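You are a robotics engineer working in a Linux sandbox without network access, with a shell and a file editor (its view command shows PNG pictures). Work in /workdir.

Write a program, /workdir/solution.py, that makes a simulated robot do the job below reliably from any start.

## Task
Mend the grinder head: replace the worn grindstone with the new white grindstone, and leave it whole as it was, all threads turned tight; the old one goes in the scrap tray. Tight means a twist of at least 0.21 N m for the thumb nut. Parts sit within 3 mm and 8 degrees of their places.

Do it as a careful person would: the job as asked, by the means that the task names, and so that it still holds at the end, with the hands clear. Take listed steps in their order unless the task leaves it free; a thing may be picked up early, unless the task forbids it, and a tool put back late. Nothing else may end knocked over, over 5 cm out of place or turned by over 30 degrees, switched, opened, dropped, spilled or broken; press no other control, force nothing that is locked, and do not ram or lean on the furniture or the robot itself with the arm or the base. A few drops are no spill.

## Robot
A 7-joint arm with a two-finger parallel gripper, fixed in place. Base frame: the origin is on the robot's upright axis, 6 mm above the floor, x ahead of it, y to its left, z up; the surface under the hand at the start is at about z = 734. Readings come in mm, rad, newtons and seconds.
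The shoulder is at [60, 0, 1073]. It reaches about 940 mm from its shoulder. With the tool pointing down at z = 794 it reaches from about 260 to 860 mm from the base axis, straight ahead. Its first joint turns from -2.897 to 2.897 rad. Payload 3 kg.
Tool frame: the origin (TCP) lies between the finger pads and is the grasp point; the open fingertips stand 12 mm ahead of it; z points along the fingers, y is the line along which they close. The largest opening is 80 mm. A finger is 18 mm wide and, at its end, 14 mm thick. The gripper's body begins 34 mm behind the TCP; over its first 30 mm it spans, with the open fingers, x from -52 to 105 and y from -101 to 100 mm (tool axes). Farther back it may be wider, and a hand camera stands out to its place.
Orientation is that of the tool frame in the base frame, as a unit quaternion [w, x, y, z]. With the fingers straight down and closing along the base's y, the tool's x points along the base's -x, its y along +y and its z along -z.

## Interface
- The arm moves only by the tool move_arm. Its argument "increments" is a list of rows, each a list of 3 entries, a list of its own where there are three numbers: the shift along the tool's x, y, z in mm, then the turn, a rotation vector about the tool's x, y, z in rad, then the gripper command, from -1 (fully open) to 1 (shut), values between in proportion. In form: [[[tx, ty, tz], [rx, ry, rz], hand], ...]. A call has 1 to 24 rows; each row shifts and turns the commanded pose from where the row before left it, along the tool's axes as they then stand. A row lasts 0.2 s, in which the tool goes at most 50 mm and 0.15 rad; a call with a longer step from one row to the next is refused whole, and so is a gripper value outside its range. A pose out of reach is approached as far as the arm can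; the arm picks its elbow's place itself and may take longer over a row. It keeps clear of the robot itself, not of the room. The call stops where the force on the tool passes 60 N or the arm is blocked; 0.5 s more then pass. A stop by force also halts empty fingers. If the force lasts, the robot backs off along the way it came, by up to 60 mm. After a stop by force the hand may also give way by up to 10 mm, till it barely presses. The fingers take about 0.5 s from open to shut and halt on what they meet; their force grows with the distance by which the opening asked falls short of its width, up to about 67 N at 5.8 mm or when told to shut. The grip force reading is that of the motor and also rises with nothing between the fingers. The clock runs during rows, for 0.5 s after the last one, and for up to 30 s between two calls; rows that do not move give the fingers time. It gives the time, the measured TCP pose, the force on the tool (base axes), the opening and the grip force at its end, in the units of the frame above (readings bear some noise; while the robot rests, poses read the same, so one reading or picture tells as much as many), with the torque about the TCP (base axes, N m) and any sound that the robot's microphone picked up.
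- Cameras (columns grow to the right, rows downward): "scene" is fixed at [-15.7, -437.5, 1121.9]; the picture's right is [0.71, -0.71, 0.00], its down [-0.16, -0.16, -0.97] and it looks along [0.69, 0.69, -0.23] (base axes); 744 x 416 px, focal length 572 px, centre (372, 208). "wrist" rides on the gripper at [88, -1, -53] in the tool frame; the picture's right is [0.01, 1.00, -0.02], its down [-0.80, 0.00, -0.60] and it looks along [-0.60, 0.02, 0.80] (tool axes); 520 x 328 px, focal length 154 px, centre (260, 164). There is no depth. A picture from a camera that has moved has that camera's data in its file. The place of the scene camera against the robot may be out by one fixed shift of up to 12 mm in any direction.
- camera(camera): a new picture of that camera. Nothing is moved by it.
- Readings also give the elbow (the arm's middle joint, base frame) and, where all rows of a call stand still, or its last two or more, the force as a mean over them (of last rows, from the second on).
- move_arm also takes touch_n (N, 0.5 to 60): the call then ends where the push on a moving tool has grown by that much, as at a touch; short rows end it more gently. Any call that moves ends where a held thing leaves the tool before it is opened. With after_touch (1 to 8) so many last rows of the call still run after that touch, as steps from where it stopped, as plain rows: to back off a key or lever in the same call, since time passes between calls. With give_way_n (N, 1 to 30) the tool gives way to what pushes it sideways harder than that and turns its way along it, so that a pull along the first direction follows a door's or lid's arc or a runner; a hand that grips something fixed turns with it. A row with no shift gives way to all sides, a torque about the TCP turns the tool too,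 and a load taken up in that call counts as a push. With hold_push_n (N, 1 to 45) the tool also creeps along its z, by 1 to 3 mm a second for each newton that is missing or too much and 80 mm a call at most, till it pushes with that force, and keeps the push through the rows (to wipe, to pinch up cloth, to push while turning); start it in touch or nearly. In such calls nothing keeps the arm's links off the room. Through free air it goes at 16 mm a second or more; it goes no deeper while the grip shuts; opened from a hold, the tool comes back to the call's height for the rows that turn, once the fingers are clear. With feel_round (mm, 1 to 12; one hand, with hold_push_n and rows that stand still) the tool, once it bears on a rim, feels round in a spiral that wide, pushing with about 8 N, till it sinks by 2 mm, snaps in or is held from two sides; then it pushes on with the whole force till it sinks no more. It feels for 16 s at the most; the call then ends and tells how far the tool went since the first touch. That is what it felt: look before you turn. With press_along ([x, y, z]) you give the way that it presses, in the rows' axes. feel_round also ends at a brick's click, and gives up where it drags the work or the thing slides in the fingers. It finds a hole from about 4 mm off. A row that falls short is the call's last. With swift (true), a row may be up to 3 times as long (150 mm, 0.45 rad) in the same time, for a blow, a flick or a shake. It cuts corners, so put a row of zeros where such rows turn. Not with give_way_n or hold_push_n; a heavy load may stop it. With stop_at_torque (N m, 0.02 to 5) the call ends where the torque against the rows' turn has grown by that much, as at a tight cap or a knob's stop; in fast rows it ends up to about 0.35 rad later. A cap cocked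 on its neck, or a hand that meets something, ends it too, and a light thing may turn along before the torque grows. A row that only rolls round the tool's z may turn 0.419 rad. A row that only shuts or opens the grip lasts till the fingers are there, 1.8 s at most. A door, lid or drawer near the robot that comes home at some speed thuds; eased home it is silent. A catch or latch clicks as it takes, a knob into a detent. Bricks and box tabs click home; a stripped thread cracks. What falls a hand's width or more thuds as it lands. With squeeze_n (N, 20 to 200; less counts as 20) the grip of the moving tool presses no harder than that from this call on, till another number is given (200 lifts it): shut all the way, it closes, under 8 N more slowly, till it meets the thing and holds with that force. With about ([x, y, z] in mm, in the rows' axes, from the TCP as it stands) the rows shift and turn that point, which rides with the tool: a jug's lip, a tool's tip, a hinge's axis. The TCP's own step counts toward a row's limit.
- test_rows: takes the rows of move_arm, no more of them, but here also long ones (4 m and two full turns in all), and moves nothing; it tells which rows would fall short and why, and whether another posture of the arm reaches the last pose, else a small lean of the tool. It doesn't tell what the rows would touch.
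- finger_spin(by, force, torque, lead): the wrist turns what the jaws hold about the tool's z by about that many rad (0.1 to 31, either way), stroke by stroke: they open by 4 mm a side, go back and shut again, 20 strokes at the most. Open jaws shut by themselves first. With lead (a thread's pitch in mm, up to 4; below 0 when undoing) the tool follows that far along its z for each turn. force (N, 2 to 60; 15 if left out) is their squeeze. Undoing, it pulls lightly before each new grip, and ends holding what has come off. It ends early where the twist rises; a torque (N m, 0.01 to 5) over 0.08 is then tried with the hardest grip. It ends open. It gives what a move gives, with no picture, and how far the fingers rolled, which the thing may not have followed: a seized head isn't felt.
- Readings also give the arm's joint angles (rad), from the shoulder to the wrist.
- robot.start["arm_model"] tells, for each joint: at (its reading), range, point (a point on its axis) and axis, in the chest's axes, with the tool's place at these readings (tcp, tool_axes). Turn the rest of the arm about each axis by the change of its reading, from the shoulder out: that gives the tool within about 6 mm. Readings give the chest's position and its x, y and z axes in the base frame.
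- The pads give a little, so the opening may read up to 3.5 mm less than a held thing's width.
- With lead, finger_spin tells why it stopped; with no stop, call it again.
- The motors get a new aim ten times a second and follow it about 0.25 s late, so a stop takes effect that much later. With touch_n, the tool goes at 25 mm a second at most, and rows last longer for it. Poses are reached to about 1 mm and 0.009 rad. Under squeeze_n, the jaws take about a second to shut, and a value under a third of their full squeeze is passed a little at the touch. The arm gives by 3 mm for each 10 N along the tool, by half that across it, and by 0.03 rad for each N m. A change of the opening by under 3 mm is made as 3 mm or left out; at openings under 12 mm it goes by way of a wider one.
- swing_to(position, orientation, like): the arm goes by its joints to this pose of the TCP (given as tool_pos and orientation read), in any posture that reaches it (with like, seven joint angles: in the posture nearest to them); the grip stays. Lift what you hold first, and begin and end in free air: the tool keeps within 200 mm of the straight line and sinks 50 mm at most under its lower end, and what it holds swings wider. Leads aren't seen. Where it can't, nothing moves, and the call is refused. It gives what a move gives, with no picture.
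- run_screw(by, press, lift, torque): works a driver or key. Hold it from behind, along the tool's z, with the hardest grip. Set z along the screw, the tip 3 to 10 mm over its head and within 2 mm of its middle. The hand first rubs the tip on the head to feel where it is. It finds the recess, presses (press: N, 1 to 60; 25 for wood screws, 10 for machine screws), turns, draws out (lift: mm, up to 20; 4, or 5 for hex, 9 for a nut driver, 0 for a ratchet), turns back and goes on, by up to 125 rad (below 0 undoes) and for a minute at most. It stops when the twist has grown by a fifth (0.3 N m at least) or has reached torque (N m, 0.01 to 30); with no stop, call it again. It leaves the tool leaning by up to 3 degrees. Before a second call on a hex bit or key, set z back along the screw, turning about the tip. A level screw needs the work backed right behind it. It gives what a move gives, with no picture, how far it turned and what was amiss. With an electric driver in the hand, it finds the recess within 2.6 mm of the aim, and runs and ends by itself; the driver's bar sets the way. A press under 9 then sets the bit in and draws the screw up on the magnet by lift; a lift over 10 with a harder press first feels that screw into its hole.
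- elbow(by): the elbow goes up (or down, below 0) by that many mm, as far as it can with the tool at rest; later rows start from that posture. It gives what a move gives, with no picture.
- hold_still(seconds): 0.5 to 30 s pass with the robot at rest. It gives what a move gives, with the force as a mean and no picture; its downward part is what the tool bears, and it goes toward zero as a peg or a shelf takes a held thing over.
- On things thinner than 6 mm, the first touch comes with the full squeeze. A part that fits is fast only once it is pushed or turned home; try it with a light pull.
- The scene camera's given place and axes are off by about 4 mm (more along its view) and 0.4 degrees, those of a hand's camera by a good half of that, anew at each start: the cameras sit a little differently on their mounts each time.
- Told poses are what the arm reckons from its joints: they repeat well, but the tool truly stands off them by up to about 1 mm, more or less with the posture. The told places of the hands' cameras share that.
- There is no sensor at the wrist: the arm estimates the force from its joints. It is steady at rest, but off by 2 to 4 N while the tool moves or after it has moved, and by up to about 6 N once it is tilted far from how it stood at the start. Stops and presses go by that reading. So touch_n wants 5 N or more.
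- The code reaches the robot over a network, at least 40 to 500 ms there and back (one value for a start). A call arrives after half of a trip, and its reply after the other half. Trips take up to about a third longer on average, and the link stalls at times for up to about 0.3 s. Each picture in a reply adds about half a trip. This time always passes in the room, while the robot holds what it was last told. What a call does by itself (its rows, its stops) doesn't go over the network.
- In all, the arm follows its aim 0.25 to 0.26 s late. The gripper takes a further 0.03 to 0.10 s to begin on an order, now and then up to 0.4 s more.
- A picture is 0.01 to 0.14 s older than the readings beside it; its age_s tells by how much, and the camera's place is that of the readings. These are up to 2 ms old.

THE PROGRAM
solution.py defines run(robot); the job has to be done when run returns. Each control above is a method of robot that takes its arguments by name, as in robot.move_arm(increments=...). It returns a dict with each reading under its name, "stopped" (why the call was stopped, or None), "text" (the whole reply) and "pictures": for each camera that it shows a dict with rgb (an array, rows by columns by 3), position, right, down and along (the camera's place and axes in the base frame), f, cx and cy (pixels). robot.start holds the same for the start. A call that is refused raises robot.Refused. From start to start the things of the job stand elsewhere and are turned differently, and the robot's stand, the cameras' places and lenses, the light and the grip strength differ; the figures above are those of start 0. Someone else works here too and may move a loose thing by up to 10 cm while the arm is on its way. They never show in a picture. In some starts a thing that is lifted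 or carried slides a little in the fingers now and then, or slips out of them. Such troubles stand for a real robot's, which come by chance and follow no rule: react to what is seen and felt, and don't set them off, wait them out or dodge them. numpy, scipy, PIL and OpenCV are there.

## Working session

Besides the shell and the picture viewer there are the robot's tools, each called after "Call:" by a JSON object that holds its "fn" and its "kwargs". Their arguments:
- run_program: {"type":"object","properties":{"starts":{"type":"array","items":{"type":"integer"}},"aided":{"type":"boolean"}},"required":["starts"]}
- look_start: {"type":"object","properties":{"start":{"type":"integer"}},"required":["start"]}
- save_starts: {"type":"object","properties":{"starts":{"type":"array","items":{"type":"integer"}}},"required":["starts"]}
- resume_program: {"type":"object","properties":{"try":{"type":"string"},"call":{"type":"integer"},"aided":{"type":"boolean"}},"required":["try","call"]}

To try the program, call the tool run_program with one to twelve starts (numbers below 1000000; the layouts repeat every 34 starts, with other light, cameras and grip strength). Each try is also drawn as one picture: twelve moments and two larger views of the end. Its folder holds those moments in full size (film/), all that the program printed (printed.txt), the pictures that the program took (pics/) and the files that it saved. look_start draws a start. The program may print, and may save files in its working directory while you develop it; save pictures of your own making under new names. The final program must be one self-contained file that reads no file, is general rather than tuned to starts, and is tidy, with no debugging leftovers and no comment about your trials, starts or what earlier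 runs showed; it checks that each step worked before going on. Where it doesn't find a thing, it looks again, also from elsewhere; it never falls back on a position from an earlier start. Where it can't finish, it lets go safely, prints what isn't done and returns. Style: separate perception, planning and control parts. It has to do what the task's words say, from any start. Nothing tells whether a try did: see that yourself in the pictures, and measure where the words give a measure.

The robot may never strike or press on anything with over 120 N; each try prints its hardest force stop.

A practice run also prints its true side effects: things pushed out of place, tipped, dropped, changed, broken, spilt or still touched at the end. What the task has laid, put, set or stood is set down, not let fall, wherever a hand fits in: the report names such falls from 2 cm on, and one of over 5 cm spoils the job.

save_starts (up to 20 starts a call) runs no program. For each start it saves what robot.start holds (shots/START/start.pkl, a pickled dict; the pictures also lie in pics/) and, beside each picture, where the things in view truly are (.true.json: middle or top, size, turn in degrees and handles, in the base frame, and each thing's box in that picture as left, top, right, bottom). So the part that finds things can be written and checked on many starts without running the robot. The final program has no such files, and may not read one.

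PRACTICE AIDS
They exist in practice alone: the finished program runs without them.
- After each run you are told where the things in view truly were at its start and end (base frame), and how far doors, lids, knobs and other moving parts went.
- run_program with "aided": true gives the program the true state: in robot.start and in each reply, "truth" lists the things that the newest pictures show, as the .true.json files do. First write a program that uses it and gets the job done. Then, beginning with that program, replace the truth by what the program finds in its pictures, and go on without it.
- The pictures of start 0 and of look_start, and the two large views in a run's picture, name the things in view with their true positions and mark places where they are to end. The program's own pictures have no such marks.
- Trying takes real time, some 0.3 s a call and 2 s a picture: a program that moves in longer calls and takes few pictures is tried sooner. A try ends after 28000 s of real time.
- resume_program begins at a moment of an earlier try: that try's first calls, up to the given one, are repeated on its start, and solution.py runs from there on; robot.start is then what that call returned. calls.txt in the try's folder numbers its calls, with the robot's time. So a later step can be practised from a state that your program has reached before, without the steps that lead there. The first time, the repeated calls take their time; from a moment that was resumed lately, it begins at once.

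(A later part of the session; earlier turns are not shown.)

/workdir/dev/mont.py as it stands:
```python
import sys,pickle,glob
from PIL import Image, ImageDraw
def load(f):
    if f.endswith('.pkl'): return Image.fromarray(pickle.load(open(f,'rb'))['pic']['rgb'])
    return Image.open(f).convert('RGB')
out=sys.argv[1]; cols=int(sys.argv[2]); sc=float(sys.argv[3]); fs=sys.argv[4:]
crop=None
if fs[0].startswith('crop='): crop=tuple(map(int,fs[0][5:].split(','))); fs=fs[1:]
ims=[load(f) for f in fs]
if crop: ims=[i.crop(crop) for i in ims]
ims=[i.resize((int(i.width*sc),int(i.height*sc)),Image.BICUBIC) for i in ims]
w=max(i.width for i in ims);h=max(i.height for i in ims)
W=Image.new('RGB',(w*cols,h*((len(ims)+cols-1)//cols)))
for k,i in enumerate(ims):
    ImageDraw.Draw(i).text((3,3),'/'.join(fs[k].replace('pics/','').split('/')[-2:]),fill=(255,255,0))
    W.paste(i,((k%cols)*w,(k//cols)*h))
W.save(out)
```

```bash
cd /workdir && head -20 runs/005_start0/printed.txt; head -24 runs/005_start0/calls.txt; python3 dev/mont.py pics/t.png 2 1.3 runs/005_start0/n0[a-f]*.pkl
```

```text
 t 4.1 p [697.4, 239.3, 900.8] q [0.0, -0.05, 0.999, 0.001] F [0.2, 1.5, -0.1] M [-0.11, 0.02, 0.03] gap 39.9 gf 0.0 q7 0.379 stop None
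 t 5.9 p [696.9, 240.3, 860.5] q [0.0, -0.05, 0.999, 0.001] F [0.8, 1.6, 0.4] M [-0.16, 0.27, -0.03] gap 39.9 gf 0.0 q7 0.389 stop None
 t 8.1 p [696.6, 241.7, 837.1] q [0.0, -0.051, 0.999, 0.0] F [-0.4, 1.7, 3.5] M [-0.03, 0.01, 0.04] gap 39.9 gf 0.0 q7 0.398 stop None
   >> tool_pos: [696.7, 239.2, 845.4] | force: [0.9, 1.7, -0.1] | mean force: [0.91, 1.7, -0.2] | moment: [-0.11, 0.09, -0.07] | finger_gap: 79.8 | grasp_force: 0.1 | joint angles: [-0.271, 0.86, 0.756, 1.655, -0.719, 0.908, -3.33] | fingers rolled: -10.297 | strokes: 4
   T {'name': 'thumb nut', 'centre': [697.0, 240.0, 833.0], 'size': [30.0, 30.0, 21.0], 'yaw': -23.0, 'tilt': 0, 'foot_top_z': [823.0, 844.0]}
   T {'name': 'thumb nut', 'centre': [711.0, 99.0, 832.0], 'size': [30.0, 30.0, 21.0], 'yaw': -29.0, 'tilt': 0, 'foot_top_z': [821.0, 843.0]}
   >> tool_pos: [697.1, 240.1, 849.5] | force: [1.4, 2.3, 1.1] | mean force: [1.47, 2.29, 1.11] | moment: [-0.19, 0.13, 0.11] | finger_gap: 44.4 | grasp_force: 0.0 | joint angles: [-0.264, 0.848, 0.745, 1.655, -0.691, 0.906, -3.362] | fingers rolled: -15.708 | strokes: 6
   T {'name': 'thumb nut', 'centre': [697.0, 240.0, 836.0], 'size': [30.0, 30.0, 21.0], 'yaw': 158.0, 'tilt': 0, 'foot_top_z': [826.0, 847.0]}
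   T {'name': 'thumb nut', 'centre': [711.0, 99.0, 832.0], 'size': [30.0, 30.0, 21.0], 'yaw': -29.0, 'tilt': 0, 'foot_top_z': [821.0, 843.0]}
   >> tool_pos: [696.5, 239.3, 857.2] | force: [0.9, 4.1, 0.0] | moment: [-0.36, -0.08, 0.08] | finger_gap: 28.3 | grasp_force: 25.5 | joint angles: [-0.272, 0.841, 0.757, 1.648, -0.665, 0.93, -3.379] | fingers rolled: -12.566 | strokes: 5 | stopped: it has come off its thread and is still held
   T {'name': 'thumb nut', 'centre': [697.0, 240.0, 843.0], 'size': [30.0, 30.0, 21.0], 'yaw': 158.0, 'tilt': 0, 'foot_top_z': [833.0, 854.0]}
   T {'name': 'thumb nut', 'centre': [711.0, 99.0, 832.0], 'size': [30.0, 30.0, 21.0], 'yaw': -29.0, 'tilt': 0, 'foot_top_z': [821.0, 843.0]}
 t 221.8 p [696.6, 238.9, 887.5] q [-0.01, 0.885, 0.465, 0.002] F [1.2, 3.1, 0.2] M [-0.34, 0.13, -0.22] gap 28.0 gf 64.2 q7 -3.395 stop None
   T {'name': 'thumb nut', 'centre': [697.0, 240.0, 873.0], 'size': [30.0, 30.0, 21.0], 'yaw': 158.0, 'tilt': 0, 'foot_top_z': [863.0, 884.0]}
   T {'name': 'thumb nut', 'centre': [711.0, 99.0, 832.0], 'size': [30.0, 30.0, 21.0], 'yaw': -29.0, 'tilt': 0, 'foot_top_z': [821.0, 843.0]}
   >> tool_pos: [657.3, 397.3, 778.1] | force: [-0.1, 3.2, 4.5] | moment: [-0.24, 0.07, -0.08] | finger_gap: 28.3 | grasp_force: 66.8 | joint angles: [-0.202, 1.459, 1.241, 1.368, -1.365, 1.251, -3.501] | joints allow a turn about the tool's z of: [6.283, 0.0] | stopped in row 4: the force on the tool changed by as much as was asked; the commanded pose now lies on the row's line, as far along as the tool got
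 t 232.2 p [657.2, 397.2, 777.9] q [-0.014, 0.74, 0.672, 0.006] F [1.2, 1.3, 0.3] M [-0.11, 0.12, 0.09] gap 45.1 gf 0.2 q7 -3.501 stop None
   T {'name': 'thumb nut', 'centre': [651.0, 405.0, 753.0], 'size': [30.0, 30.0, 21.0], 'yaw': 159.0, 'tilt': 59, 'foot_top_z': [732.0, 775.0]}
   T {'name': 'thumb nut', 'centre': [711.0, 99.0, 832.0], 'size': [30.0, 30.0, 21.0], 'yaw': -29.0, 'tilt': 0, 'foot_top_z': [821.0, 843.0]}
 t 237.6 p [581.7, 263.5, 900.7] q [-0.012, 0.651, 0.759, 0.006] F [-0.1, 2.0, -1.3] M [-0.2, -0.03, 0.01] gap 40.2 gf 0.1 q7 -3.646 stop None
1 4.1 s move_arm
2 5.9 s move_arm
3 6.3 s camera
4 8.1 s move_arm
5 8.7 s camera
6 9.3 s camera
7 79.1 s finger_spin
8 79.5 s camera
9 158.7 s finger_spin
10 159.1 s camera
11 219.5 s finger_spin
12 219.9 s camera
13 221.8 s move_arm
14 222.2 s camera
15 224.6 s move_arm
16 225.0 s camera
17 227.1 s move_arm
18 228.8 s move_arm
19 230.4 s move_arm
20 232.2 s move_arm
21 233.9 s move_arm
22 234.3 s camera
23 236.2 s move_arm
24 237.6 s move_arm
```

View /workdir/pics/t.png

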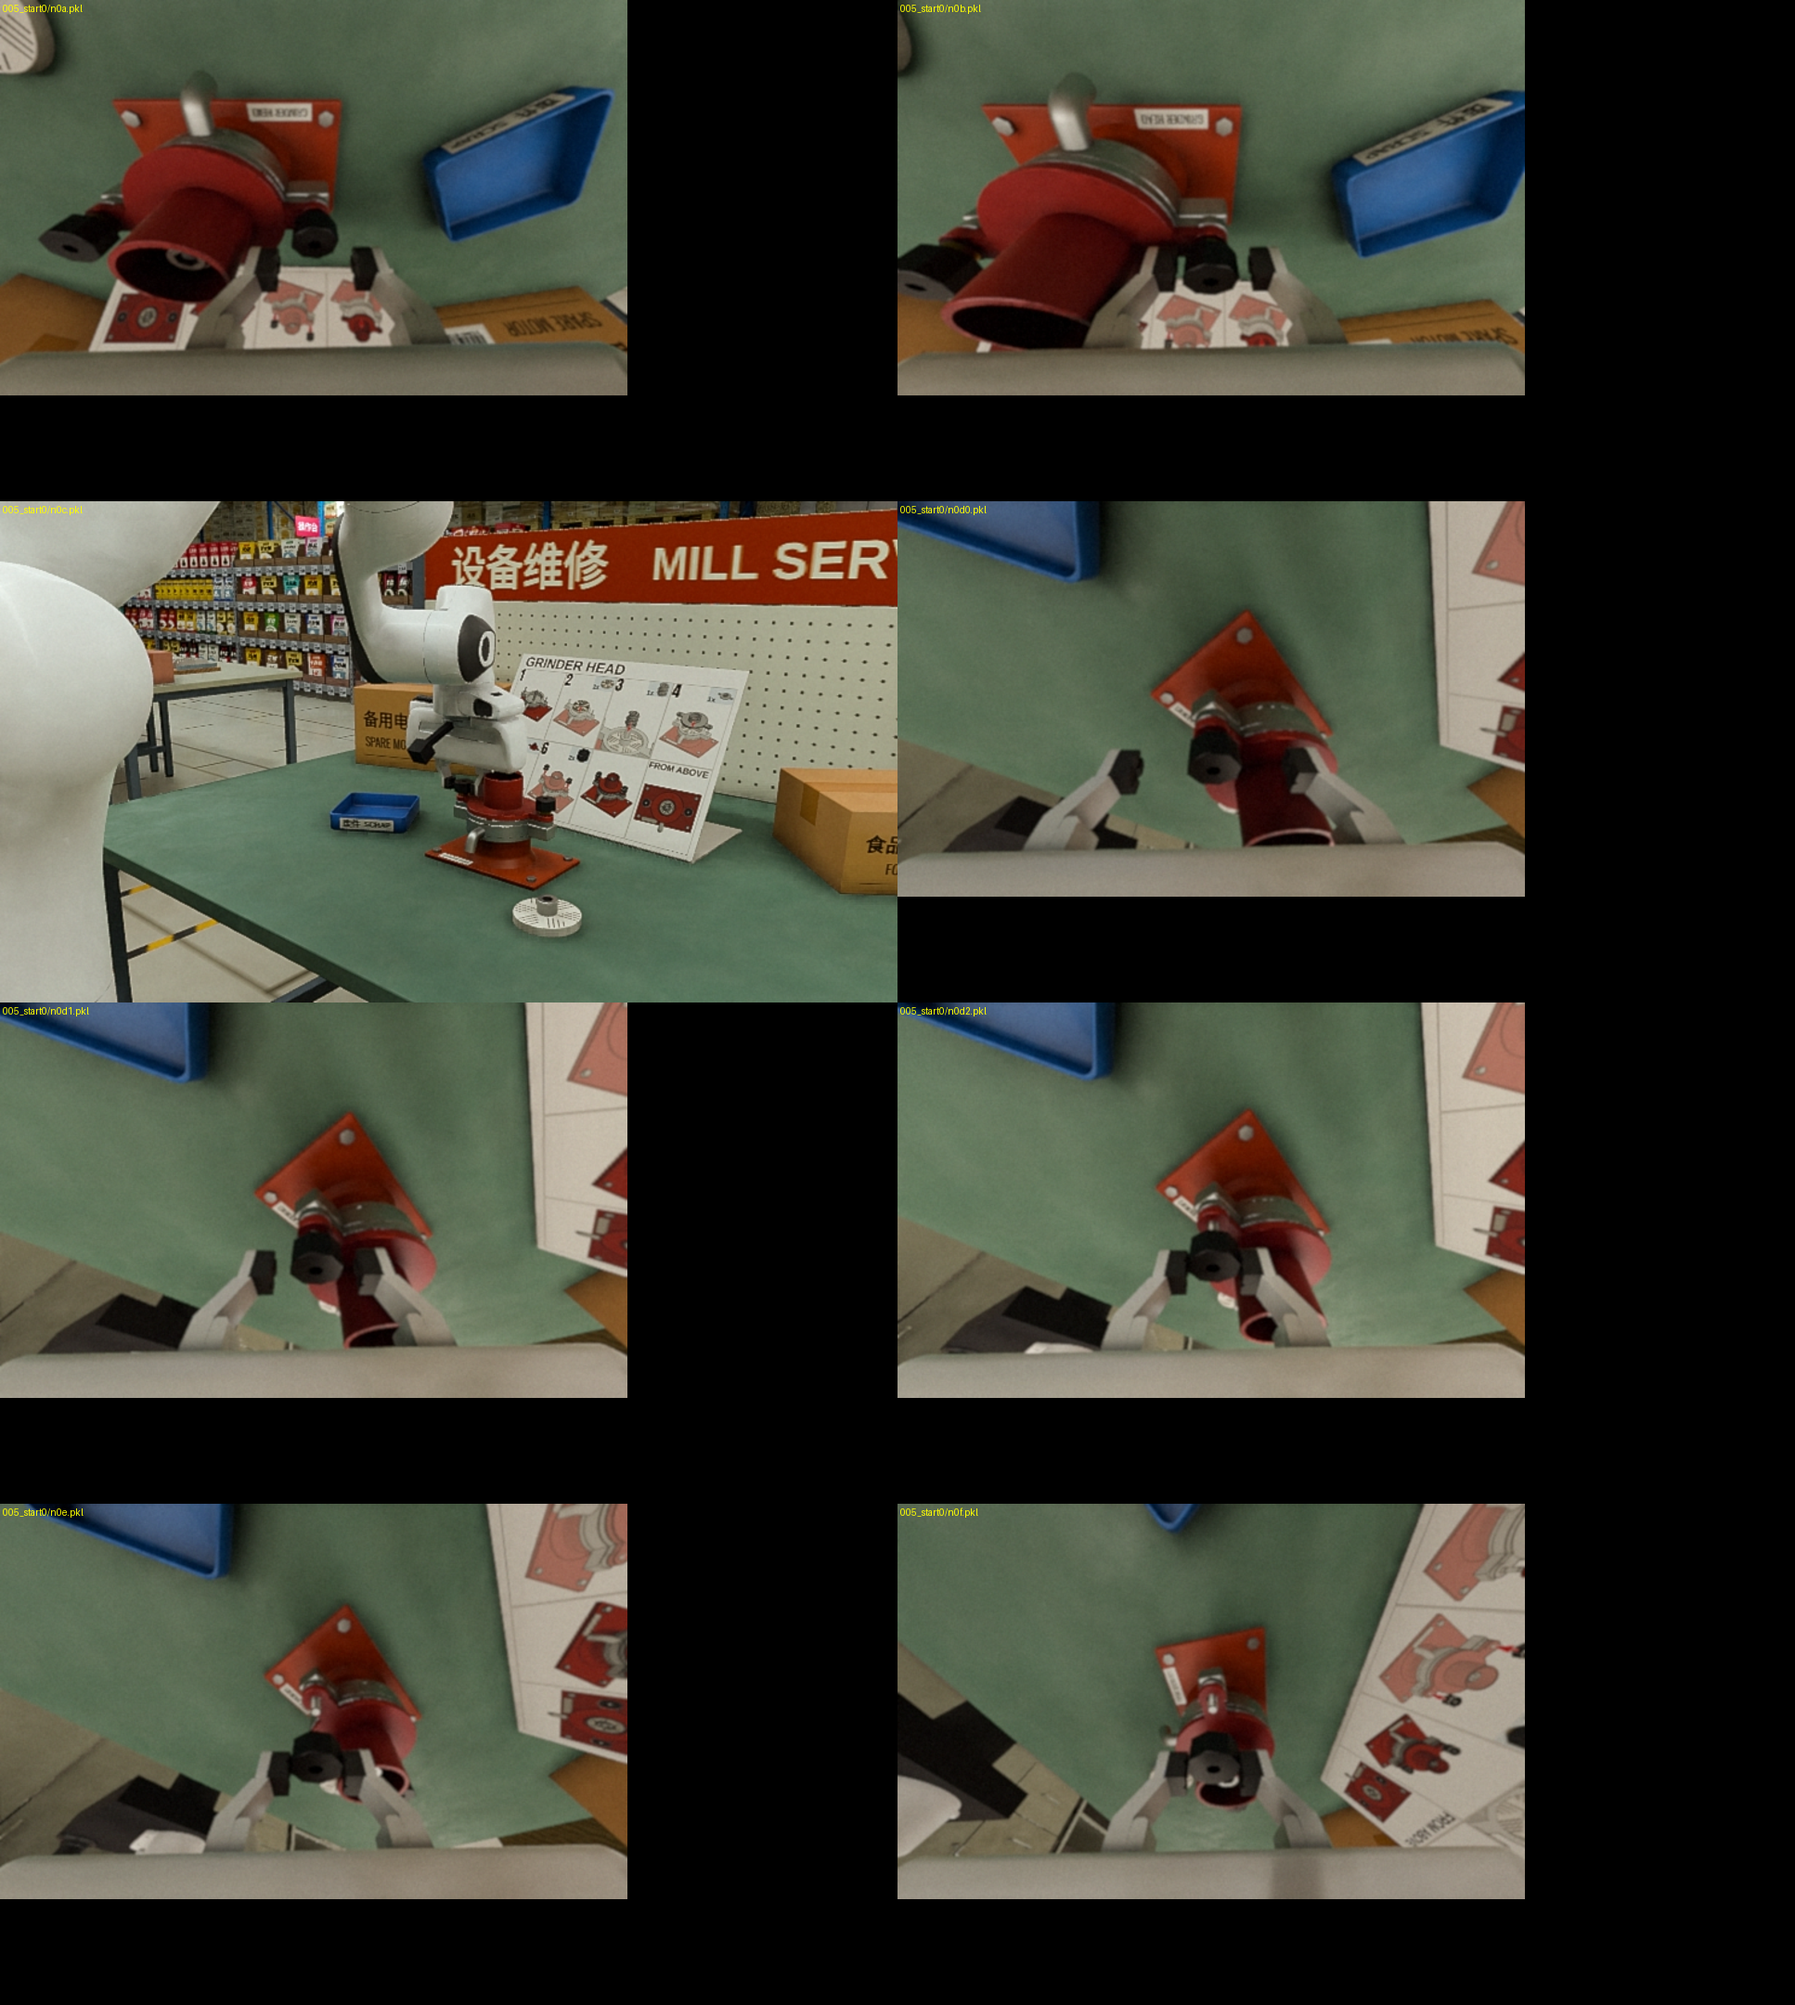

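```bash
cd /workdir && cat > dev/lib0.py <<'EOF'
import numpy as np, pickle, os, json
from scipy.spatial.transform import Rotation as Rot

def rot_of(q): return Rot.from_quat([q[1],q[2],q[3],q[0]]).as_matrix()
def down(psi):
    c,s=np.cos(psi),np.sin(psi)
    return np.array([[-c,-s,0],[-s,c,0],[0,0,-1.]])
def wrap(a,period=2*np.pi): return (a+period/2)%period-period/2
def hand_for(gap): return float(np.clip(1-gap/40.,-1,1))
class Arm:
    def __init__(s,robot):
        s.r=robot; s.last=robot.start; s.truth={}; s.n=0; s.note(robot.start)
        if 'tool_pos' not in robot.start: s.note(robot.hold_still(seconds=0.5))
        s.sync(); s.hand=hand_for(s.last['finger_gap'])
        if s.last['grasp_force']>5: s.hand=1.0
    def note(s,rep):
        if 'tool_pos' in rep: s.last=rep
        if 'truth' in rep:
            t=rep['truth']
            s.newest=t
            nuts=[x for x in t if x['name']=='thumb nut']
            for x in t: s.truth[x['name']]=x
            if nuts: s.truth['nuts']=nuts
        if 'sound' in rep['text'] or 'heard' in rep['text']: s.tell(rep)
        return rep
    @property
    def p(s): return np.array(s.last['tool_pos'],float)
    @property
    def R(s): return rot_of(s.last['orientation'])
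    def yaw_of(s,R):
        ref=np.arctan2(s.p[1],s.p[0]-60)-s.last['joint angles'][6]
        return ref+wrap(np.arctan2(-R[1,0],-R[0,0])-ref)
    @property
    def psi(s): return s.yaw_of(s.cR)
    def sync(s): s.cp,s.cR=s.p,s.R; s.k=1
    def show(s,tag=''):
        l=s.last
        print(tag,'t',l['clock'],'p',l['tool_pos'],'e',np.round(s.p-s.cp,1),'psi',round(np.degrees(s.yaw_of(s.R)),1),'F',l['force'],'M',l['moment'],'gap',l['finger_gap'],'gf',l['grasp_force'],'q3,7',l['joint angles'][2],l['joint angles'][6],l['stopped'] or '')
    def go(s,p=None,psi=None,gap=None,step=45.,turn=0.14,**kw):
        p0,R0,psi0=s.cp,s.cR,s.psi
        p=p0 if p is None else np.array(p,float); psi=psi0 if psi is None else psi
        if gap is not None: s.hand=hand_for(gap)
        n=max(1,int(np.ceil(max(np.linalg.norm(p-p0)/step,abs(psi-psi0)/turn))))
        rows=[]; Ri=R0
        for i in range(n):
            Rn=down(psi0+(psi-psi0)*(i+1)/n)
            rows.append([(Ri.T@(p-p0)/n).tolist(),Rot.from_matrix(Ri.T@Rn).as_rotvec().tolist(),s.hand]); Ri=Rn
        R=Ri
        for k in range(0,n,24):
            rep=s.note(s.r.move_arm(increments=rows[k:k+24],**kw))
            if rep['stopped']: break
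        if rep['stopped'] or 'hold_push_n' in kw or 'give_way_n' in kw: s.sync(); s.k=0
        else:
            s.k+=1; g=max(1/s.k,0.25) if np.linalg.norm(rep['force'])<6 else 0
            s.cp=p+g*(s.p-p); s.cR=R@Rot.from_rotvec(g*Rot.from_matrix(R.T@s.R).as_rotvec()).as_matrix()
        return rep
    def rows(s,rows,**kw):
        rep=s.note(s.r.move_arm(increments=rows,**kw))
        for t,r,h in rows:
            s.cp=s.cp+s.cR@np.array(t,float); s.cR=s.cR@Rot.from_rotvec(r).as_matrix(); s.hand=h
        if rep['stopped']: s.sync()
        return rep
    def roll(s,by,hand,per=0.41):
        n=int(np.ceil(abs(by)/per)); return [[[0,0,0],[0,0,by/n],hand]]*n
    def grip(s,gap,n=1,**kw):
        s.hand=hand_for(gap)
        return s.note(s.r.move_arm(increments=[[[0,0,0],[0,0,0],s.hand]]*n,**kw))
    def pic(s,cam='wrist',tag=None):
        rep=s.note(s.r.camera(camera=cam))
        s.n+=1
        if tag:
            pickle.dump(dict(pic=rep['pictures'][cam],p=s.p,R=s.R,gap=s.last['finger_gap'],truth=rep.get('truth')),open(f'{tag}.pkl','wb'))
        return rep['pictures'][cam]
    def tell(s,rep):
        print('   >>',' | '.join(l for l in rep['text'].split('\n') if not l.startswith(('chest','elbow','clock','orient'))))
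    def tr(s,*names):
        for t in s.newest:
            if not names or any(n in t['name'] for n in names): print('   T',*[v for k,v in t.items() if k!='box'])
def fwd(psi): return np.array([np.cos(psi),np.sin(psi),0])
Z=np.array([0,0,1.])
def at(p,z): return np.array([p[0],p[1],z],float)
EOF
cat > dev/e1.py <<'EOF'
def run(robot):
    a=Arm(robot)
    T=a.truth
    c=np.array(T['throat cover']['centre']); yaw=np.radians(T['throat cover']['yaw']); psi=yaw+np.pi/2
    nuts=[(np.array(n['centre']),np.radians(n['yaw'])) for n in T['nuts']]
    spots=[[560,250],[560,310]]
    still=lambda h:[[[0,0,0],[0,0,0],h]]
    for i,(n,ny) in enumerate(nuts):
        p0=psi-0.8+wrap(ny-psi+0.8,np.pi/4)
        a.go(at(n,900),p0,gap=40); a.show(); 
        a.go(at(n,860)); a.show()
        a.go(at(n,n[2]+6),step=8); a.show(); a.pic(tag=f'n{i}b')
        for k in range(20):
            a.grip(0); a.show(' grip')
            a.rows(a.roll(-np.pi,1)); a.show(' turned'); z0=a.p[2]
            a.rows([[[0,0,-4],[0,0,0],1]]); a.show(' pulled')
            if a.p[2]-z0>2.5 and a.last['force'][2]>-5: break
            o=hand_for(38)
            a.rows([[[0,0,3.25],[0,0,0],1]]+still(o)+a.roll(np.pi,o)); a.show(f'back {k}')
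            if k%4==0: a.pic(); a.tr('nut')
        a.pic(tag=f'n{i}d'); a.tr('nut')
        a.go(a.cp+[0,0,30],step=8); a.show(); a.pic(tag=f'n{i}e'); a.tr('nut')
        a.go(at(n,900),psi); a.pic(tag=f'n{i}f')
        a.go(spots[i]+[900]); a.go(spots[i]+[760]); 
        rep=a.go(spots[i]+[740],step=2,touch_n=6); a.tell(rep)
        a.grip(45); a.show(); a.go(spots[i]+[790]); a.pic(tag=f'n{i}g'); a.tr('nut')
        a.go(spots[i]+[900])
    a.pic('scene',tag='end')
    a.go([c[0],c[1],900]);a.pic(tag='end2')
    a.grip(80)
EOF
cat dev/lib0.py dev/e1.py > solution.py
```

```text
(no output)
```

Call:
{"fn": "run_program", "kwargs": {"starts": [0], "aided": true}}

```text
start 0: the program ran to its end; ended at 257 s after 140 calls; force stops 0; side effects: none; picture: runs/006_start0/film.png
truly, at the start (base frame, mm): white grindstone middle [600.0, 8.0, 749.0], turned 161.0 degrees; upper grinding plate middle [704.0, 170.0, 815.0], turned -84.0 degrees; throat cover middle [704.0, 170.0, 837.0], turned -84.0 degrees; thumb nut middle [697.0, 240.0, 831.0], turned 107.0 degrees; thumb nut middle [711.0, 99.0, 832.0], turned -29.0 degrees; millhead scrap top [688.0, 437.0, 738.0], turned -54.0 degrees
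truly, at the end (base frame, mm): white grindstone middle [600.0, 8.0, 749.0], turned 161.0 degrees; feed auger middle [704.0, 170.0, 834.0], turned -84.0 degrees; upper grinding plate middle [704.0, 169.0, 815.0], turned -84.0 degrees; throat cover middle [705.0, 170.0, 837.0], turned -84.0 degrees; thumb nut middle [561.0, 251.0, 745.0], turned 143.0 degrees; thumb nut middle [560.0, 310.0, 745.0], turned -171.0 degrees; millhead scrap top [688.0, 437.0, 738.0], turned -54.0 degrees; leaflet middle [977.0, 184.0, 868.0], turned -88.0 degrees; scrap tray middle [688.0, 437.0, 749.0], turned -54.0 degrees
0.5] M [-0.13, 0.13, -0.02] gap 28.3 gf 67.0 q3,7 0.869 -2.023 
 pulled t 216.4 p [710.6, 99.4, 845.3] e [-0.6  0.5 -3.5] psi 151.2 F [0.8, 4.3, -8.5] M [-0.12, 0.06, 0.02] gap 28.3 gf 66.9 q3,7 0.869 -2.021 
back 9 t 219.4 p [711.6, 99.0, 846.0] e [0.4 0.1 0.4] psi -29.0 F [-0.4, 0.0, -1.2] M [0.04, -0.06, 0.08] gap 38.5 gf 0.1 q3,7 0.368 0.848 
 grip t 220.7 p [711.6, 98.9, 846.0] e [0.4 0.  0.4] psi -28.6 F [-0.2, 0.0, -0.1] M [-0.07, -0.06, 0.0] gap 28.3 gf 67.2 q3,7 0.37 0.841 
 turned t 223.3 p [710.9, 99.4, 846.6] e [-0.3  0.5  1. ] psi 151.6 F [-2.7, 3.1, 2.1] M [-0.29, 0.22, 0.1] gap 28.7 gf 66.6 q3,7 0.874 -2.023 
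 pulled t 224.5 p [710.9, 99.3, 846.6] e [-0.3  0.4 -3. ] psi 151.4 F [1.4, 5.6, -7.2] M [-0.38, 0.18, -0.03] gap 28.3 gf 67.1 q3,7 0.874 -2.021 
back 10 t 227.6 p [711.7, 98.9, 846.8] e [0.5 0.  0.5] psi -28.8 F [0.1, 2.5, 1.5] M [-0.3, -0.06, -0.08] gap 38.5 gf 0.0 q3,7 0.353 0.838 
 grip t 228.9 p [711.9, 98.9, 846.7] e [0.7 0.  0.4] psi -28.6 F [1.4, 2.1, 1.1] M [-0.13, -0.03, -0.02] gap 28.3 gf 66.9 q3,7 0.353 0.834 
 turned t 231.4 p [710.7, 99.3, 846.9] e [-0.5  0.4  0.6] psi 151.4 F [-3.0, 3.6, 1.4] M [-0.11, -0.02, 0.0] gap 28.3 gf 66.5 q3,7 0.878 -2.025 
 pulled t 232.5 p [710.9, 99.0, 850.5] e [-0.3  0.1  0.2] psi 151.2 F [-3.0, 4.4, -1.2] M [-0.03, -0.02, 0.06] gap 28.3 gf 66.8 q3,7 0.881 -2.025 
   T thumb nut [561.0, 251.0, 745.0] [30.0, 30.0, 21.0] 143.0 0 [734.0, 755.0]
   T thumb nut [712.0, 99.0, 842.0] [30.0, 30.0, 21.0] -26.0 1 [831.0, 853.0]
 t 234.9 p [711.2, 98.7, 880.5] e [ 0.  -0.1  0.1] psi 151.2 F [-0.6, 0.7, 0.7] M [-0.04, 0.01, -0.01] gap 28.3 gf 67.3 q3,7 0.916 -2.046 
   T thumb nut [561.0, 251.0, 745.0] [30.0, 30.0, 21.0] 143.0 0 [734.0, 755.0]
   T thumb nut [712.0, 99.0, 872.0] [30.0, 30.0, 21.0] -26.0 1 [862.0, 883.0]
   >> tool_pos: [560.9, 310.1, 753.1] | force: [0.3, -0.7, 2.6] | moment: [0.2, 0.08, -0.01] | finger_gap: 28.3 | grasp_force: 67.3 | joint angles: [0.077, 0.745, 0.45, 1.991, -0.609, 0.543, 0.85] | joints allow a turn about the tool's z of: [2.269, -4.712] | stopped in row 6: the force on the tool changed by as much as was asked; the commanded pose now lies on the row's line, as far along as the tool got
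 t 248.3 p [560.9, 310.2, 753.1] e [0.  0.1 0. ] psi 6.2 F [0.5, -0.3, 2.0] M [0.2, 0.07, -0.01] gap 44.4 gf 0.1 q3,7 0.45 0.85 
   T thumb nut [561.0, 251.0, 745.0] [30.0, 30.0, 21.0] 143.0 0 [734.0, 755.0]
   T thumb nut [560.0, 310.0, 745.0] [30.0, 30.0, 21.0] -171.0 0 [734.0, 755.0]
```

```bash
cd /workdir; head -66 runs/006_start0/printed.txt
```

```text
 t 3.3 p [696.9, 240.3, 900.8] e [-0.1  0.2  0.4] psi -28.0 F [-1.6, 1.6, 0.4] M [-0.23, -0.04, 0.02] gap 39.9 gf 0.0 q3,7 0.302 0.977 
 t 4.4 p [697.9, 240.4, 860.6] e [0.6 0.3 0.4] psi -28.0 F [0.2, 1.9, 2.0] M [-0.15, -0.05, -0.11] gap 39.9 gf 0.0 q3,7 0.281 0.99 
 t 6.0 p [696.9, 240.2, 836.5] e [-0.1  0.1 -0.4] psi -28.0 F [-0.4, 1.9, 1.4] M [-0.11, -0.02, 0.08] gap 39.9 gf 0.0 q3,7 0.267 0.997 
 grip t 7.9 p [696.9, 240.0, 836.8] e [-0.1 -0.1 -0.1] psi -28.0 F [-0.4, 1.7, 1.4] M [-0.19, 0.02, 0.08] gap 28.7 gf 67.3 q3,7 0.267 0.997 
 turned t 10.4 p [697.4, 239.5, 837.4] e [ 0.4 -0.6  0.5] psi 152.3 F [3.6, -0.7, 0.5] M [-0.11, 0.15, -0.03] gap 28.7 gf 66.9 q3,7 0.798 -1.874 
 pulled t 11.6 p [697.4, 239.5, 837.4] e [ 0.4 -0.6 -3.5] psi 152.3 F [5.9, 0.4, -5.7] M [-0.16, 0.1, -0.05] gap 28.7 gf 67.1 q3,7 0.796 -1.874 
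back 0 t 14.7 p [696.9, 240.0, 837.8] e [-0.1 -0.1  0.2] psi -28.4 F [1.2, 2.2, 2.3] M [-0.3, 0.01, -0.04] gap 38.5 gf 0.1 q3,7 0.291 1.016 
   T thumb nut [697.0, 240.0, 832.0] [30.0, 30.0, 21.0] -73.0 0 [821.0, 842.0]
   T thumb nut [711.0, 99.0, 832.0] [30.0, 30.0, 21.0] -29.0 0 [821.0, 843.0]
 grip t 16.7 p [696.8, 240.0, 837.8] e [-0.2 -0.1  0.2] psi -27.9 F [1.4, 1.3, 1.4] M [-0.28, 0.14, -0.01] gap 28.7 gf 67.1 q3,7 0.293 1.007 
 turned t 19.2 p [697.4, 239.5, 838.1] e [ 0.4 -0.6  0.5] psi 152.3 F [3.5, 1.7, -0.6] M [-0.28, 0.15, -0.02] gap 28.7 gf 67.1 q3,7 0.815 -1.864 
 pulled t 20.3 p [697.4, 239.5, 838.1] e [ 0.4 -0.6 -3.5] psi 152.2 F [5.1, 2.4, -6.5] M [-0.22, 0.06, -0.02] gap 28.7 gf 67.4 q3,7 0.815 -1.864 
back 1 t 23.5 p [696.5, 239.9, 838.1] e [-0.5 -0.2 -0.3] psi -28.2 F [-1.1, 0.1, 0.1] M [-0.16, 0.03, -0.03] gap 38.5 gf 0.0 q3,7 0.291 1.012 
 grip t 24.8 p [696.7, 240.1, 838.2] e [-0.3  0.  -0.2] psi -27.9 F [0.8, 0.8, 2.0] M [0.0, 0.16, 0.12] gap 28.7 gf 66.7 q3,7 0.291 1.007 
 turned t 27.3 p [697.5, 239.5, 838.8] e [ 0.5 -0.6  0.4] psi 152.5 F [3.0, -0.3, 1.7] M [-0.17, 0.12, -0.17] gap 28.7 gf 66.8 q3,7 0.819 -1.866 
 pulled t 28.4 p [697.5, 239.5, 838.8] e [ 0.5 -0.6 -3.6] psi 152.5 F [6.3, 0.7, -6.6] M [-0.12, 0.05, -0.18] gap 28.7 gf 67.1 q3,7 0.819 -1.866 
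back 2 t 31.6 p [696.7, 240.5, 839.4] e [-0.3  0.4  0.3] psi -28.1 F [-0.5, 0.4, 1.9] M [0.06, 0.04, 0.02] gap 38.5 gf 0.0 q3,7 0.3 1.018 
 grip t 32.9 p [696.8, 240.1, 839.2] e [-0.2  0.   0.1] psi -27.8 F [-0.5, 0.2, 1.3] M [0.1, 0.11, -0.09] gap 28.7 gf 67.2 q3,7 0.302 1.011 
 turned t 35.4 p [697.4, 239.5, 839.7] e [ 0.4 -0.6  0.6] psi 152.3 F [2.7, 1.1, 1.3] M [-0.21, -0.02, -0.05] gap 28.7 gf 66.9 q3,7 0.805 -1.871 
 pulled t 36.5 p [697.4, 239.5, 839.7] e [ 0.4 -0.6 -3.4] psi 152.3 F [4.6, 2.3, -4.7] M [-0.21, -0.12, -0.06] gap 28.7 gf 66.9 q3,7 0.805 -1.871 
back 3 t 39.6 p [696.8, 239.7, 840.0] e [-0.2 -0.4  0.1] psi -28.2 F [-0.5, 1.4, 0.7] M [-0.21, 0.03, 0.04] gap 38.5 gf 0.1 q3,7 0.297 1.018 
 grip t 41.0 p [696.6, 239.9, 840.2] e [-0.4 -0.2  0.3] psi -27.8 F [-1.1, 1.1, 0.8] M [-0.38, -0.07, 0.03] gap 28.7 gf 66.3 q3,7 0.298 1.011 
 turned t 43.5 p [697.7, 239.6, 840.7] e [ 0.7 -0.5  0.8] psi 152.1 F [1.5, -1.4, 0.3] M [-0.09, 0.21, -0.05] gap 28.7 gf 67.0 q3,7 0.822 -1.862 
 pulled t 44.6 p [697.7, 239.6, 840.7] e [ 0.7 -0.5 -3.2] psi 152.3 F [5.6, 0.4, -6.8] M [-0.09, 0.25, -0.11] gap 28.7 gf 67.2 q3,7 0.822 -1.866 
back 4 t 47.8 p [696.6, 239.6, 840.5] e [-0.4 -0.5 -0.1] psi -28.4 F [1.5, 1.1, 0.5] M [-0.06, 0.13, -0.22] gap 38.5 gf 0.0 q3,7 0.284 1.012 
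   T thumb nut [697.0, 240.0, 834.0] [30.0, 30.0, 21.0] -72.0 0 [824.0, 845.0]
   T thumb nut [711.0, 99.0, 832.0] [30.0, 30.0, 21.0] -29.0 0 [821.0, 843.0]
 grip t 49.8 p [696.7, 239.9, 840.7] e [-0.3 -0.2  0.1] psi -28.1 F [1.6, 1.0, 0.5] M [0.02, 0.1, -0.16] gap 28.7 gf 67.8 q3,7 0.286 1.009 
 turned t 52.3 p [697.5, 239.7, 841.4] e [ 0.5 -0.4  0.8] psi 152.5 F [2.5, 0.2, -0.4] M [-0.1, -0.11, 0.03] gap 28.7 gf 67.2 q3,7 0.815 -1.869 
 pulled t 53.4 p [697.5, 239.7, 841.4] e [ 0.5 -0.4 -3.2] psi 152.5 F [4.5, 1.0, -6.3] M [-0.09, -0.16, 0.03] gap 28.7 gf 67.1 q3,7 0.813 -1.869 
back 5 t 56.3 p [696.3, 239.8, 842.2] e [-0.7 -0.3  0.8] psi -28.6 F [1.4, 1.0, -0.1] M [0.03, 0.2, -0.06] gap 38.5 gf 0.1 q3,7 0.284 1.012 
 grip t 57.7 p [696.4, 240.3, 841.9] e [-0.6  0.2  0.5] psi -28.0 F [0.6, 3.4, -0.7] M [-0.11, -0.05, 0.0] gap 28.7 gf 67.4 q3,7 0.286 1.005 
 turned t 60.2 p [697.7, 239.5, 842.5] e [ 0.7 -0.6  1.1] psi 152.5 F [1.1, -0.8, 1.4] M [-0.17, 0.0, 0.02] gap 28.7 gf 66.8 q3,7 0.819 -1.869 
 pulled t 61.3 p [697.7, 239.5, 842.5] e [ 0.7 -0.6 -2.9] psi 152.5 F [4.5, 0.7, -7.5] M [-0.12, -0.06, 0.02] gap 28.7 gf 66.8 q3,7 0.819 -1.869 
back 6 t 64.4 p [696.4, 240.1, 843.2] e [-0.6  0.   1.1] psi -28.5 F [-0.3, 1.6, 0.4] M [-0.16, 0.01, 0.08] gap 38.5 gf 0.1 q3,7 0.304 1.025 
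 grip t 65.7 p [696.4, 239.9, 843.0] e [-0.6 -0.2  0.9] psi -28.1 F [1.9, 2.0, 1.7] M [-0.2, 0.15, 0.09] gap 28.7 gf 67.2 q3,7 0.305 1.018 
 turned t 68.2 p [697.5, 239.5, 843.5] e [ 0.5 -0.6  1.4] psi 152.3 F [4.0, 3.0, 0.9] M [-0.6, 0.24, -0.09] gap 28.7 gf 66.7 q3,7 0.833 -1.861 
 pulled t 69.3 p [697.5, 239.5, 843.5] e [ 0.5 -0.6 -2.6] psi 152.1 F [2.2, -0.6, -4.8] M [-0.21, -0.18, -0.09] gap 28.7 gf 67.3 q3,7 0.833 -1.857 
back 7 t 72.6 p [697.0, 240.0, 843.6] e [ 0.  -0.1  0.7] psi -28.4 F [1.3, 2.2, 0.5] M [-0.23, 0.02, -0.01] gap 38.5 gf 0.1 q3,7 0.293 1.012 
 grip t 73.9 p [696.9, 239.8, 843.2] e [-0.1 -0.3  0.3] psi -28.1 F [1.0, 1.8, 1.1] M [-0.24, 0.01, 0.01] gap 28.7 gf 67.0 q3,7 0.295 1.009 
 turned t 76.5 p [697.3, 239.5, 843.7] e [ 0.3 -0.6  0.8] psi 152.2 F [3.0, 1.1, -0.9] M [-0.31, 0.1, -0.08] gap 28.7 gf 67.1 q3,7 0.836 -1.859 
 pulled t 77.7 p [697.3, 239.5, 843.7] e [ 0.3 -0.6 -3.2] psi 152.3 F [5.4, 1.8, -6.8] M [-0.3, 0.03, -0.11] gap 28.7 gf 66.9 q3,7 0.836 -1.861 
back 8 t 80.6 p [696.5, 240.0, 844.0] e [-0.5 -0.1  0.4] psi -28.1 F [0.7, 1.8, 0.1] M [-0.1, 0.11, -0.24] gap 38.5 gf 0.1 q3,7 0.318 1.025 
   T thumb nut [697.0, 240.0, 837.0] [30.0, 30.0, 21.0] -71.0 0 [826.0, 847.0]
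   T thumb nut [711.0, 99.0, 832.0] [30.0, 30.0, 21.0] -29.0 0 [821.0, 843.0]
 grip t 82.5 p [696.6, 240.1, 844.0] e [-0.4  0.   0.4] psi -27.8 F [-0.2, 1.2, -0.2] M [-0.04, -0.09, -0.03] gap 28.7 gf 67.0 q3,7 0.319 1.019 
 turned t 85.0 p [697.8, 239.3, 844.7] e [ 0.8 -0.8  1.1] psi 152.3 F [3.2, 0.0, -0.6] M [-0.39, 0.17, -0.18] gap 28.7 gf 66.9 q3,7 0.82 -1.871 
 pulled t 86.1 p [697.8, 239.3, 844.7] e [ 0.8 -0.8 -2.9] psi 152.3 F [2.6, -0.3, -6.8] M [-0.22, -0.01, -0.17] gap 28.7 gf 66.5 q3,7 0.82 -1.869 
back 9 t 89.2 p [696.3, 240.2, 845.4] e [-0.7  0.1  1. ] psi -28.2 F [1.1, 1.4, -1.5] M [-0.19, 0.15, -0.08] gap 38.5 gf 0.0 q3,7 0.305 1.016 
 grip t 90.6 p [696.4, 240.1, 845.1] e [-0.6  0.   0.7] psi -27.8 F [2.8, 2.3, 0.4] M [-0.11, 0.31, -0.05] gap 28.3 gf 67.2 q3,7 0.307 1.009 
 turned t 93.3 p [697.7, 239.5, 845.3] e [ 0.7 -0.6  0.9] psi 152.3 F [2.9, -1.0, 1.2] M [-0.07, 0.18, -0.06] gap 28.3 gf 66.9 q3,7 0.827 -1.864 
 pulled t 94.4 p [697.7, 239.5, 845.3] e [ 0.7 -0.6 -3.1] psi 152.3 F [5.7, 0.5, -6.6] M [-0.06, 0.09, -0.06] gap 28.3 gf 67.0 q3,7 0.827 -1.866 
back 10 t 97.7 p [697.1, 240.2, 845.9] e [0.1 0.1 0.8] psi -28.4 F [0.1, 0.9, 1.2] M [-0.09, 0.17, -0.04] gap 38.5 gf 0.1 q3,7 0.323 1.026 
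 grip t 99.0 p [696.9, 239.8, 845.9] e [-0.1 -0.3  0.8] psi -28.1 F [-1.1, 1.4, 1.0] M [-0.08, 0.06, -0.1] gap 28.3 gf 67.1 q3,7 0.323 1.023 
 turned t 101.6 p [697.4, 239.6, 846.5] e [ 0.4 -0.5  1.4] psi 152.1 F [1.7, -0.5, 3.3] M [-0.1, 0.03, -0.15] gap 28.3 gf 67.2 q3,7 0.845 -1.854 
 pulled t 102.7 p [697.4, 239.6, 846.5] e [ 0.4 -0.5 -2.6] psi 152.0 F [4.8, 1.4, -4.3] M [-0.09, -0.07, -0.15] gap 28.3 gf 66.8 q3,7 0.845 -1.852 
back 11 t 105.8 p [696.3, 239.5, 846.5] e [-0.7 -0.6  0.6] psi -28.2 F [0.5, 1.6, 0.3] M [-0.05, 0.08, -0.05] gap 38.5 gf 0.0 q3,7 0.328 1.028 
 grip t 107.2 p [696.5, 239.9, 846.5] e [-0.5 -0.2  0.6] psi -27.7 F [0.9, 2.9, -0.1] M [-0.13, 0.17, -0.21] gap 28.3 gf 66.9 q3,7 0.332 1.021 
 turned t 109.7 p [697.2, 239.6, 846.9] e [ 0.2 -0.5  1. ] psi 152.5 F [4.0, 0.4, 1.2] M [-0.25, 0.11, -0.01] gap 28.3 gf 67.0 q3,7 0.831 -1.868 
 pulled t 110.8 p [697.1, 239.8, 849.5] e [ 0.1 -0.3 -0.4] psi 152.3 F [1.5, -1.1, -0.4] M [-0.14, -0.06, -0.22] gap 28.3 gf 66.4 q3,7 0.833 -1.868 
   T thumb nut [696.0, 240.0, 842.0] [30.0, 30.0, 21.0] -70.0 0 [831.0, 852.0]
   T thumb nut [711.0, 99.0, 832.0] [30.0, 30.0, 21.0] -29.0 0 [821.0, 843.0]
 t 113.2 p [696.6, 239.8, 880.7] e [-0.3 -0.2  0.6] psi 152.1 F [1.8, 0.7, 0.7] M [-0.17, 0.21, 0.0] gap 28.3 gf 66.8 q3,7 0.885 -1.871 
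   T thumb nut [696.0, 241.0, 872.0] [30.0, 30.0, 21.0] -70.0 0 [862.0, 883.0]
   T thumb nut [711.0, 99.0, 832.0] [30.0, 30.0, 21.0] -29.0 0 [821.0, 843.0]
   >> tool_pos: [560.2, 250.3, 752.6] | force: [0.7, 0.8, 2.5] | moment: [0.08, 0.02, -0.01] | finger_gap: 28.3 | grasp_force: 67.1 | joint angles: [0.047, 0.665, 0.37, 2.114, -0.538, 0.452, 0.735] | joints allow a turn about the tool's z of: [2.443, -4.712] | stopped in row 6: the force on the tool changed by as much as was asked; the commanded pose now lies on the row's line, as far along as the tool got
```

```bash
cd /workdir && cat > dev/e2.py <<'EOF'
def run(robot):
    a=Arm(robot)
    c=np.array([704.3,169.7,837]); psi=np.radians(6)
    a.go(at(c,890),psi,gap=80); a.show(); a.pic(tag='b0')
    a.go(at(c,848),step=10); a.show()
    a.grip(0); a.show('cover'); a.pic(tag='b1')
    a.go(at(c,890),step=5); a.show(); a.pic(tag='b2'); a.tr()
    a.go(at(c,930)); a.pic('scene',tag='s0')
    sp=[540,150]
    a.go(sp+[930]); a.go(sp+[785]); 
    rep=a.go(sp+[760],step=2,touch_n=8); a.tell(rep)
    a.grip(80); a.go(sp+[830]); a.pic(tag='b3'); a.tr(); a.go(sp+[900])
    a.go(at(c,900)); a.go(at(c,870)); a.pic(tag='b4')
    a.go(at(c+70*fwd(psi),870)); a.pic(tag='b5'); a.tr()
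    a.go(at(c,870),psi+1.57); a.pic(tag='b6')
    a.go(at(c,870),psi)
    a.go(at(c,832),step=10,touch_n=8); a.show(); a.pic(tag='b7'); a.go(at(c,900))
EOF
cat dev/lib0.py dev/e2.py > solution.py
```

```text
(no output)
```

Call:
{"fn": "resume_program", "kwargs": {"try": "006_start0", "call": 140, "aided": true}}

```text
start 0: the program ran to its end; ended at 299 s after 27 calls; force stops 0; side effects: none; picture: runs/007_start0/film.png
truly, at the start (base frame, mm): white grindstone middle [600.0, 8.0, 749.0], turned 161.0 degrees; upper grinding plate middle [704.0, 170.0, 815.0], turned -84.0 degrees; throat cover middle [704.0, 170.0, 837.0], turned -84.0 degrees; thumb nut middle [697.0, 240.0, 831.0], turned 107.0 degrees; thumb nut middle [711.0, 99.0, 832.0], turned -29.0 degrees; millhead scrap top [688.0, 437.0, 738.0], turned -54.0 degrees
truly, at the end (base frame, mm): white grindstone middle [600.0, 8.0, 749.0], turned 161.0 degrees; feed auger middle [704.0, 170.0, 834.0], turned -84.0 degrees; upper grinding plate middle [704.0, 170.0, 815.0], turned -84.0 degrees; throat cover middle [541.0, 151.0, 759.0], turned -84.0 degrees; thumb nut middle [561.0, 251.0, 745.0], turned 143.0 degrees; thumb nut middle [560.0, 310.0, 745.0], turned -171.0 degrees; worn grindstone middle [704.0, 170.0, 802.0], turned -84.0 degrees; millhead scrap top [688.0, 437.0, 738.0], turned -54.0 degrees; leaflet middle [977.0, 184.0, 868.0], turned -88.0 degrees; scrap tray middle [688.0, 437.0, 749.0], turned -54.0 degrees
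0, 50.0] -84.0 0 [854.0, 905.0]
   T thumb nut [561.0, 251.0, 745.0] [30.0, 30.0, 21.0] 143.0 0 [734.0, 755.0]
   T thumb nut [560.0, 310.0, 745.0] [30.0, 30.0, 21.0] -171.0 0 [734.0, 755.0]
   T millhead scrap [688.0, 437.0, 738.0] [121.0, 121.0] -54.0
   T leaflet [977.0, 184.0, 868.0] [422.0, 194.0, 267.0] -88.0 0 [734.0, 1001.0]
   T scrap tray [688.0, 437.0, 749.0] [127.0, 127.0, 29.0] -54.0 0 [734.0, 763.0]
   >> tool_pos: [540.1, 150.4, 769.8] | force: [0.5, 2.7, -1.7] | moment: [-0.21, 0.02, 0.07] | finger_gap: 56.3 | grasp_force: 67.2 | joint angles: [-0.197, 0.532, 0.421, 2.323, -0.586, 0.379, 0.614] | joints allow a turn about the tool's z of: [2.618, -4.538] | stopped in row 11: the force on the tool changed by as much as was asked; the commanded pose now lies on the row's line, as far along as the tool got
   T white grindstone [600.0, 8.0, 749.0] [80.0, 80.0, 29.0] 161.0 0 [734.0, 763.0]
   T feed auger [704.0, 170.0, 834.0] [28.0, 28.0, 34.0] -84.0 0 [816.0, 851.0]
   T upper grinding plate [704.0, 170.0, 815.0] [164.0, 103.0, 30.0] -84.0 0 [800.0, 830.0]
   T throat cover [541.0, 151.0, 759.0] [164.0, 103.0, 50.0] -84.0 0 [734.0, 784.0]
   T thumb nut [561.0, 251.0, 745.0] [30.0, 30.0, 21.0] 143.0 0 [734.0, 755.0]
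   T thumb nut [560.0, 310.0, 745.0] [30.0, 30.0, 21.0] -171.0 0 [734.0, 755.0]
   T millhead scrap [688.0, 437.0, 738.0] [121.0, 121.0] -54.0
   T scrap tray [688.0, 437.0, 749.0] [127.0, 127.0, 29.0] -54.0 0 [734.0, 763.0]
   T leaflet [977.0, 184.0, 868.0] [422.0, 194.0, 267.0] -88.0 0 [734.0, 1001.0]
   T white grindstone [600.0, 8.0, 749.0] [80.0, 80.0, 29.0] 161.0 0 [734.0, 763.0]
   T feed auger [704.0, 170.0, 834.0] [28.0, 28.0, 34.0] -84.0 0 [816.0, 851.0]
   T upper grinding plate [704.0, 170.0, 815.0] [164.0, 103.0, 30.0] -84.0 0 [800.0, 830.0]
   T throat cover [541.0, 151.0, 759.0] [164.0, 103.0, 50.0] -84.0 0 [734.0, 784.0]
   T thumb nut [561.0, 251.0, 745.0] [30.0, 30.0, 21.0] 143.0 0 [734.0, 755.0]
   T thumb nut [560.0, 310.0, 745.0] [30.0, 30.0, 21.0] -171.0 0 [734.0, 755.0]
   T worn grindstone [704.0, 170.0, 802.0] [80.0, 80.0, 29.0] -84.0 0 [788.0, 816.0]
   T millhead scrap [688.0, 437.0, 738.0] [121.0, 121.0] -54.0
   T leaflet [977.0, 184.0, 868.0] [422.0, 194.0, 267.0] -88.0 0 [734.0, 1001.0]
   T scrap tray [688.0, 437.0, 749.0] [127.0, 127.0, 29.0] -54.0 0 [734.0, 763.0]
 t 296.5 p [704.1, 169.4, 832.4] e [-0.1 -0.2  0.3] psi 6.0 F [0.0, 0.7, 2.7] M [-0.01, 0.01, 0.04] gap 80.1 gf 0.2 q3,7 0.482 0.426
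```

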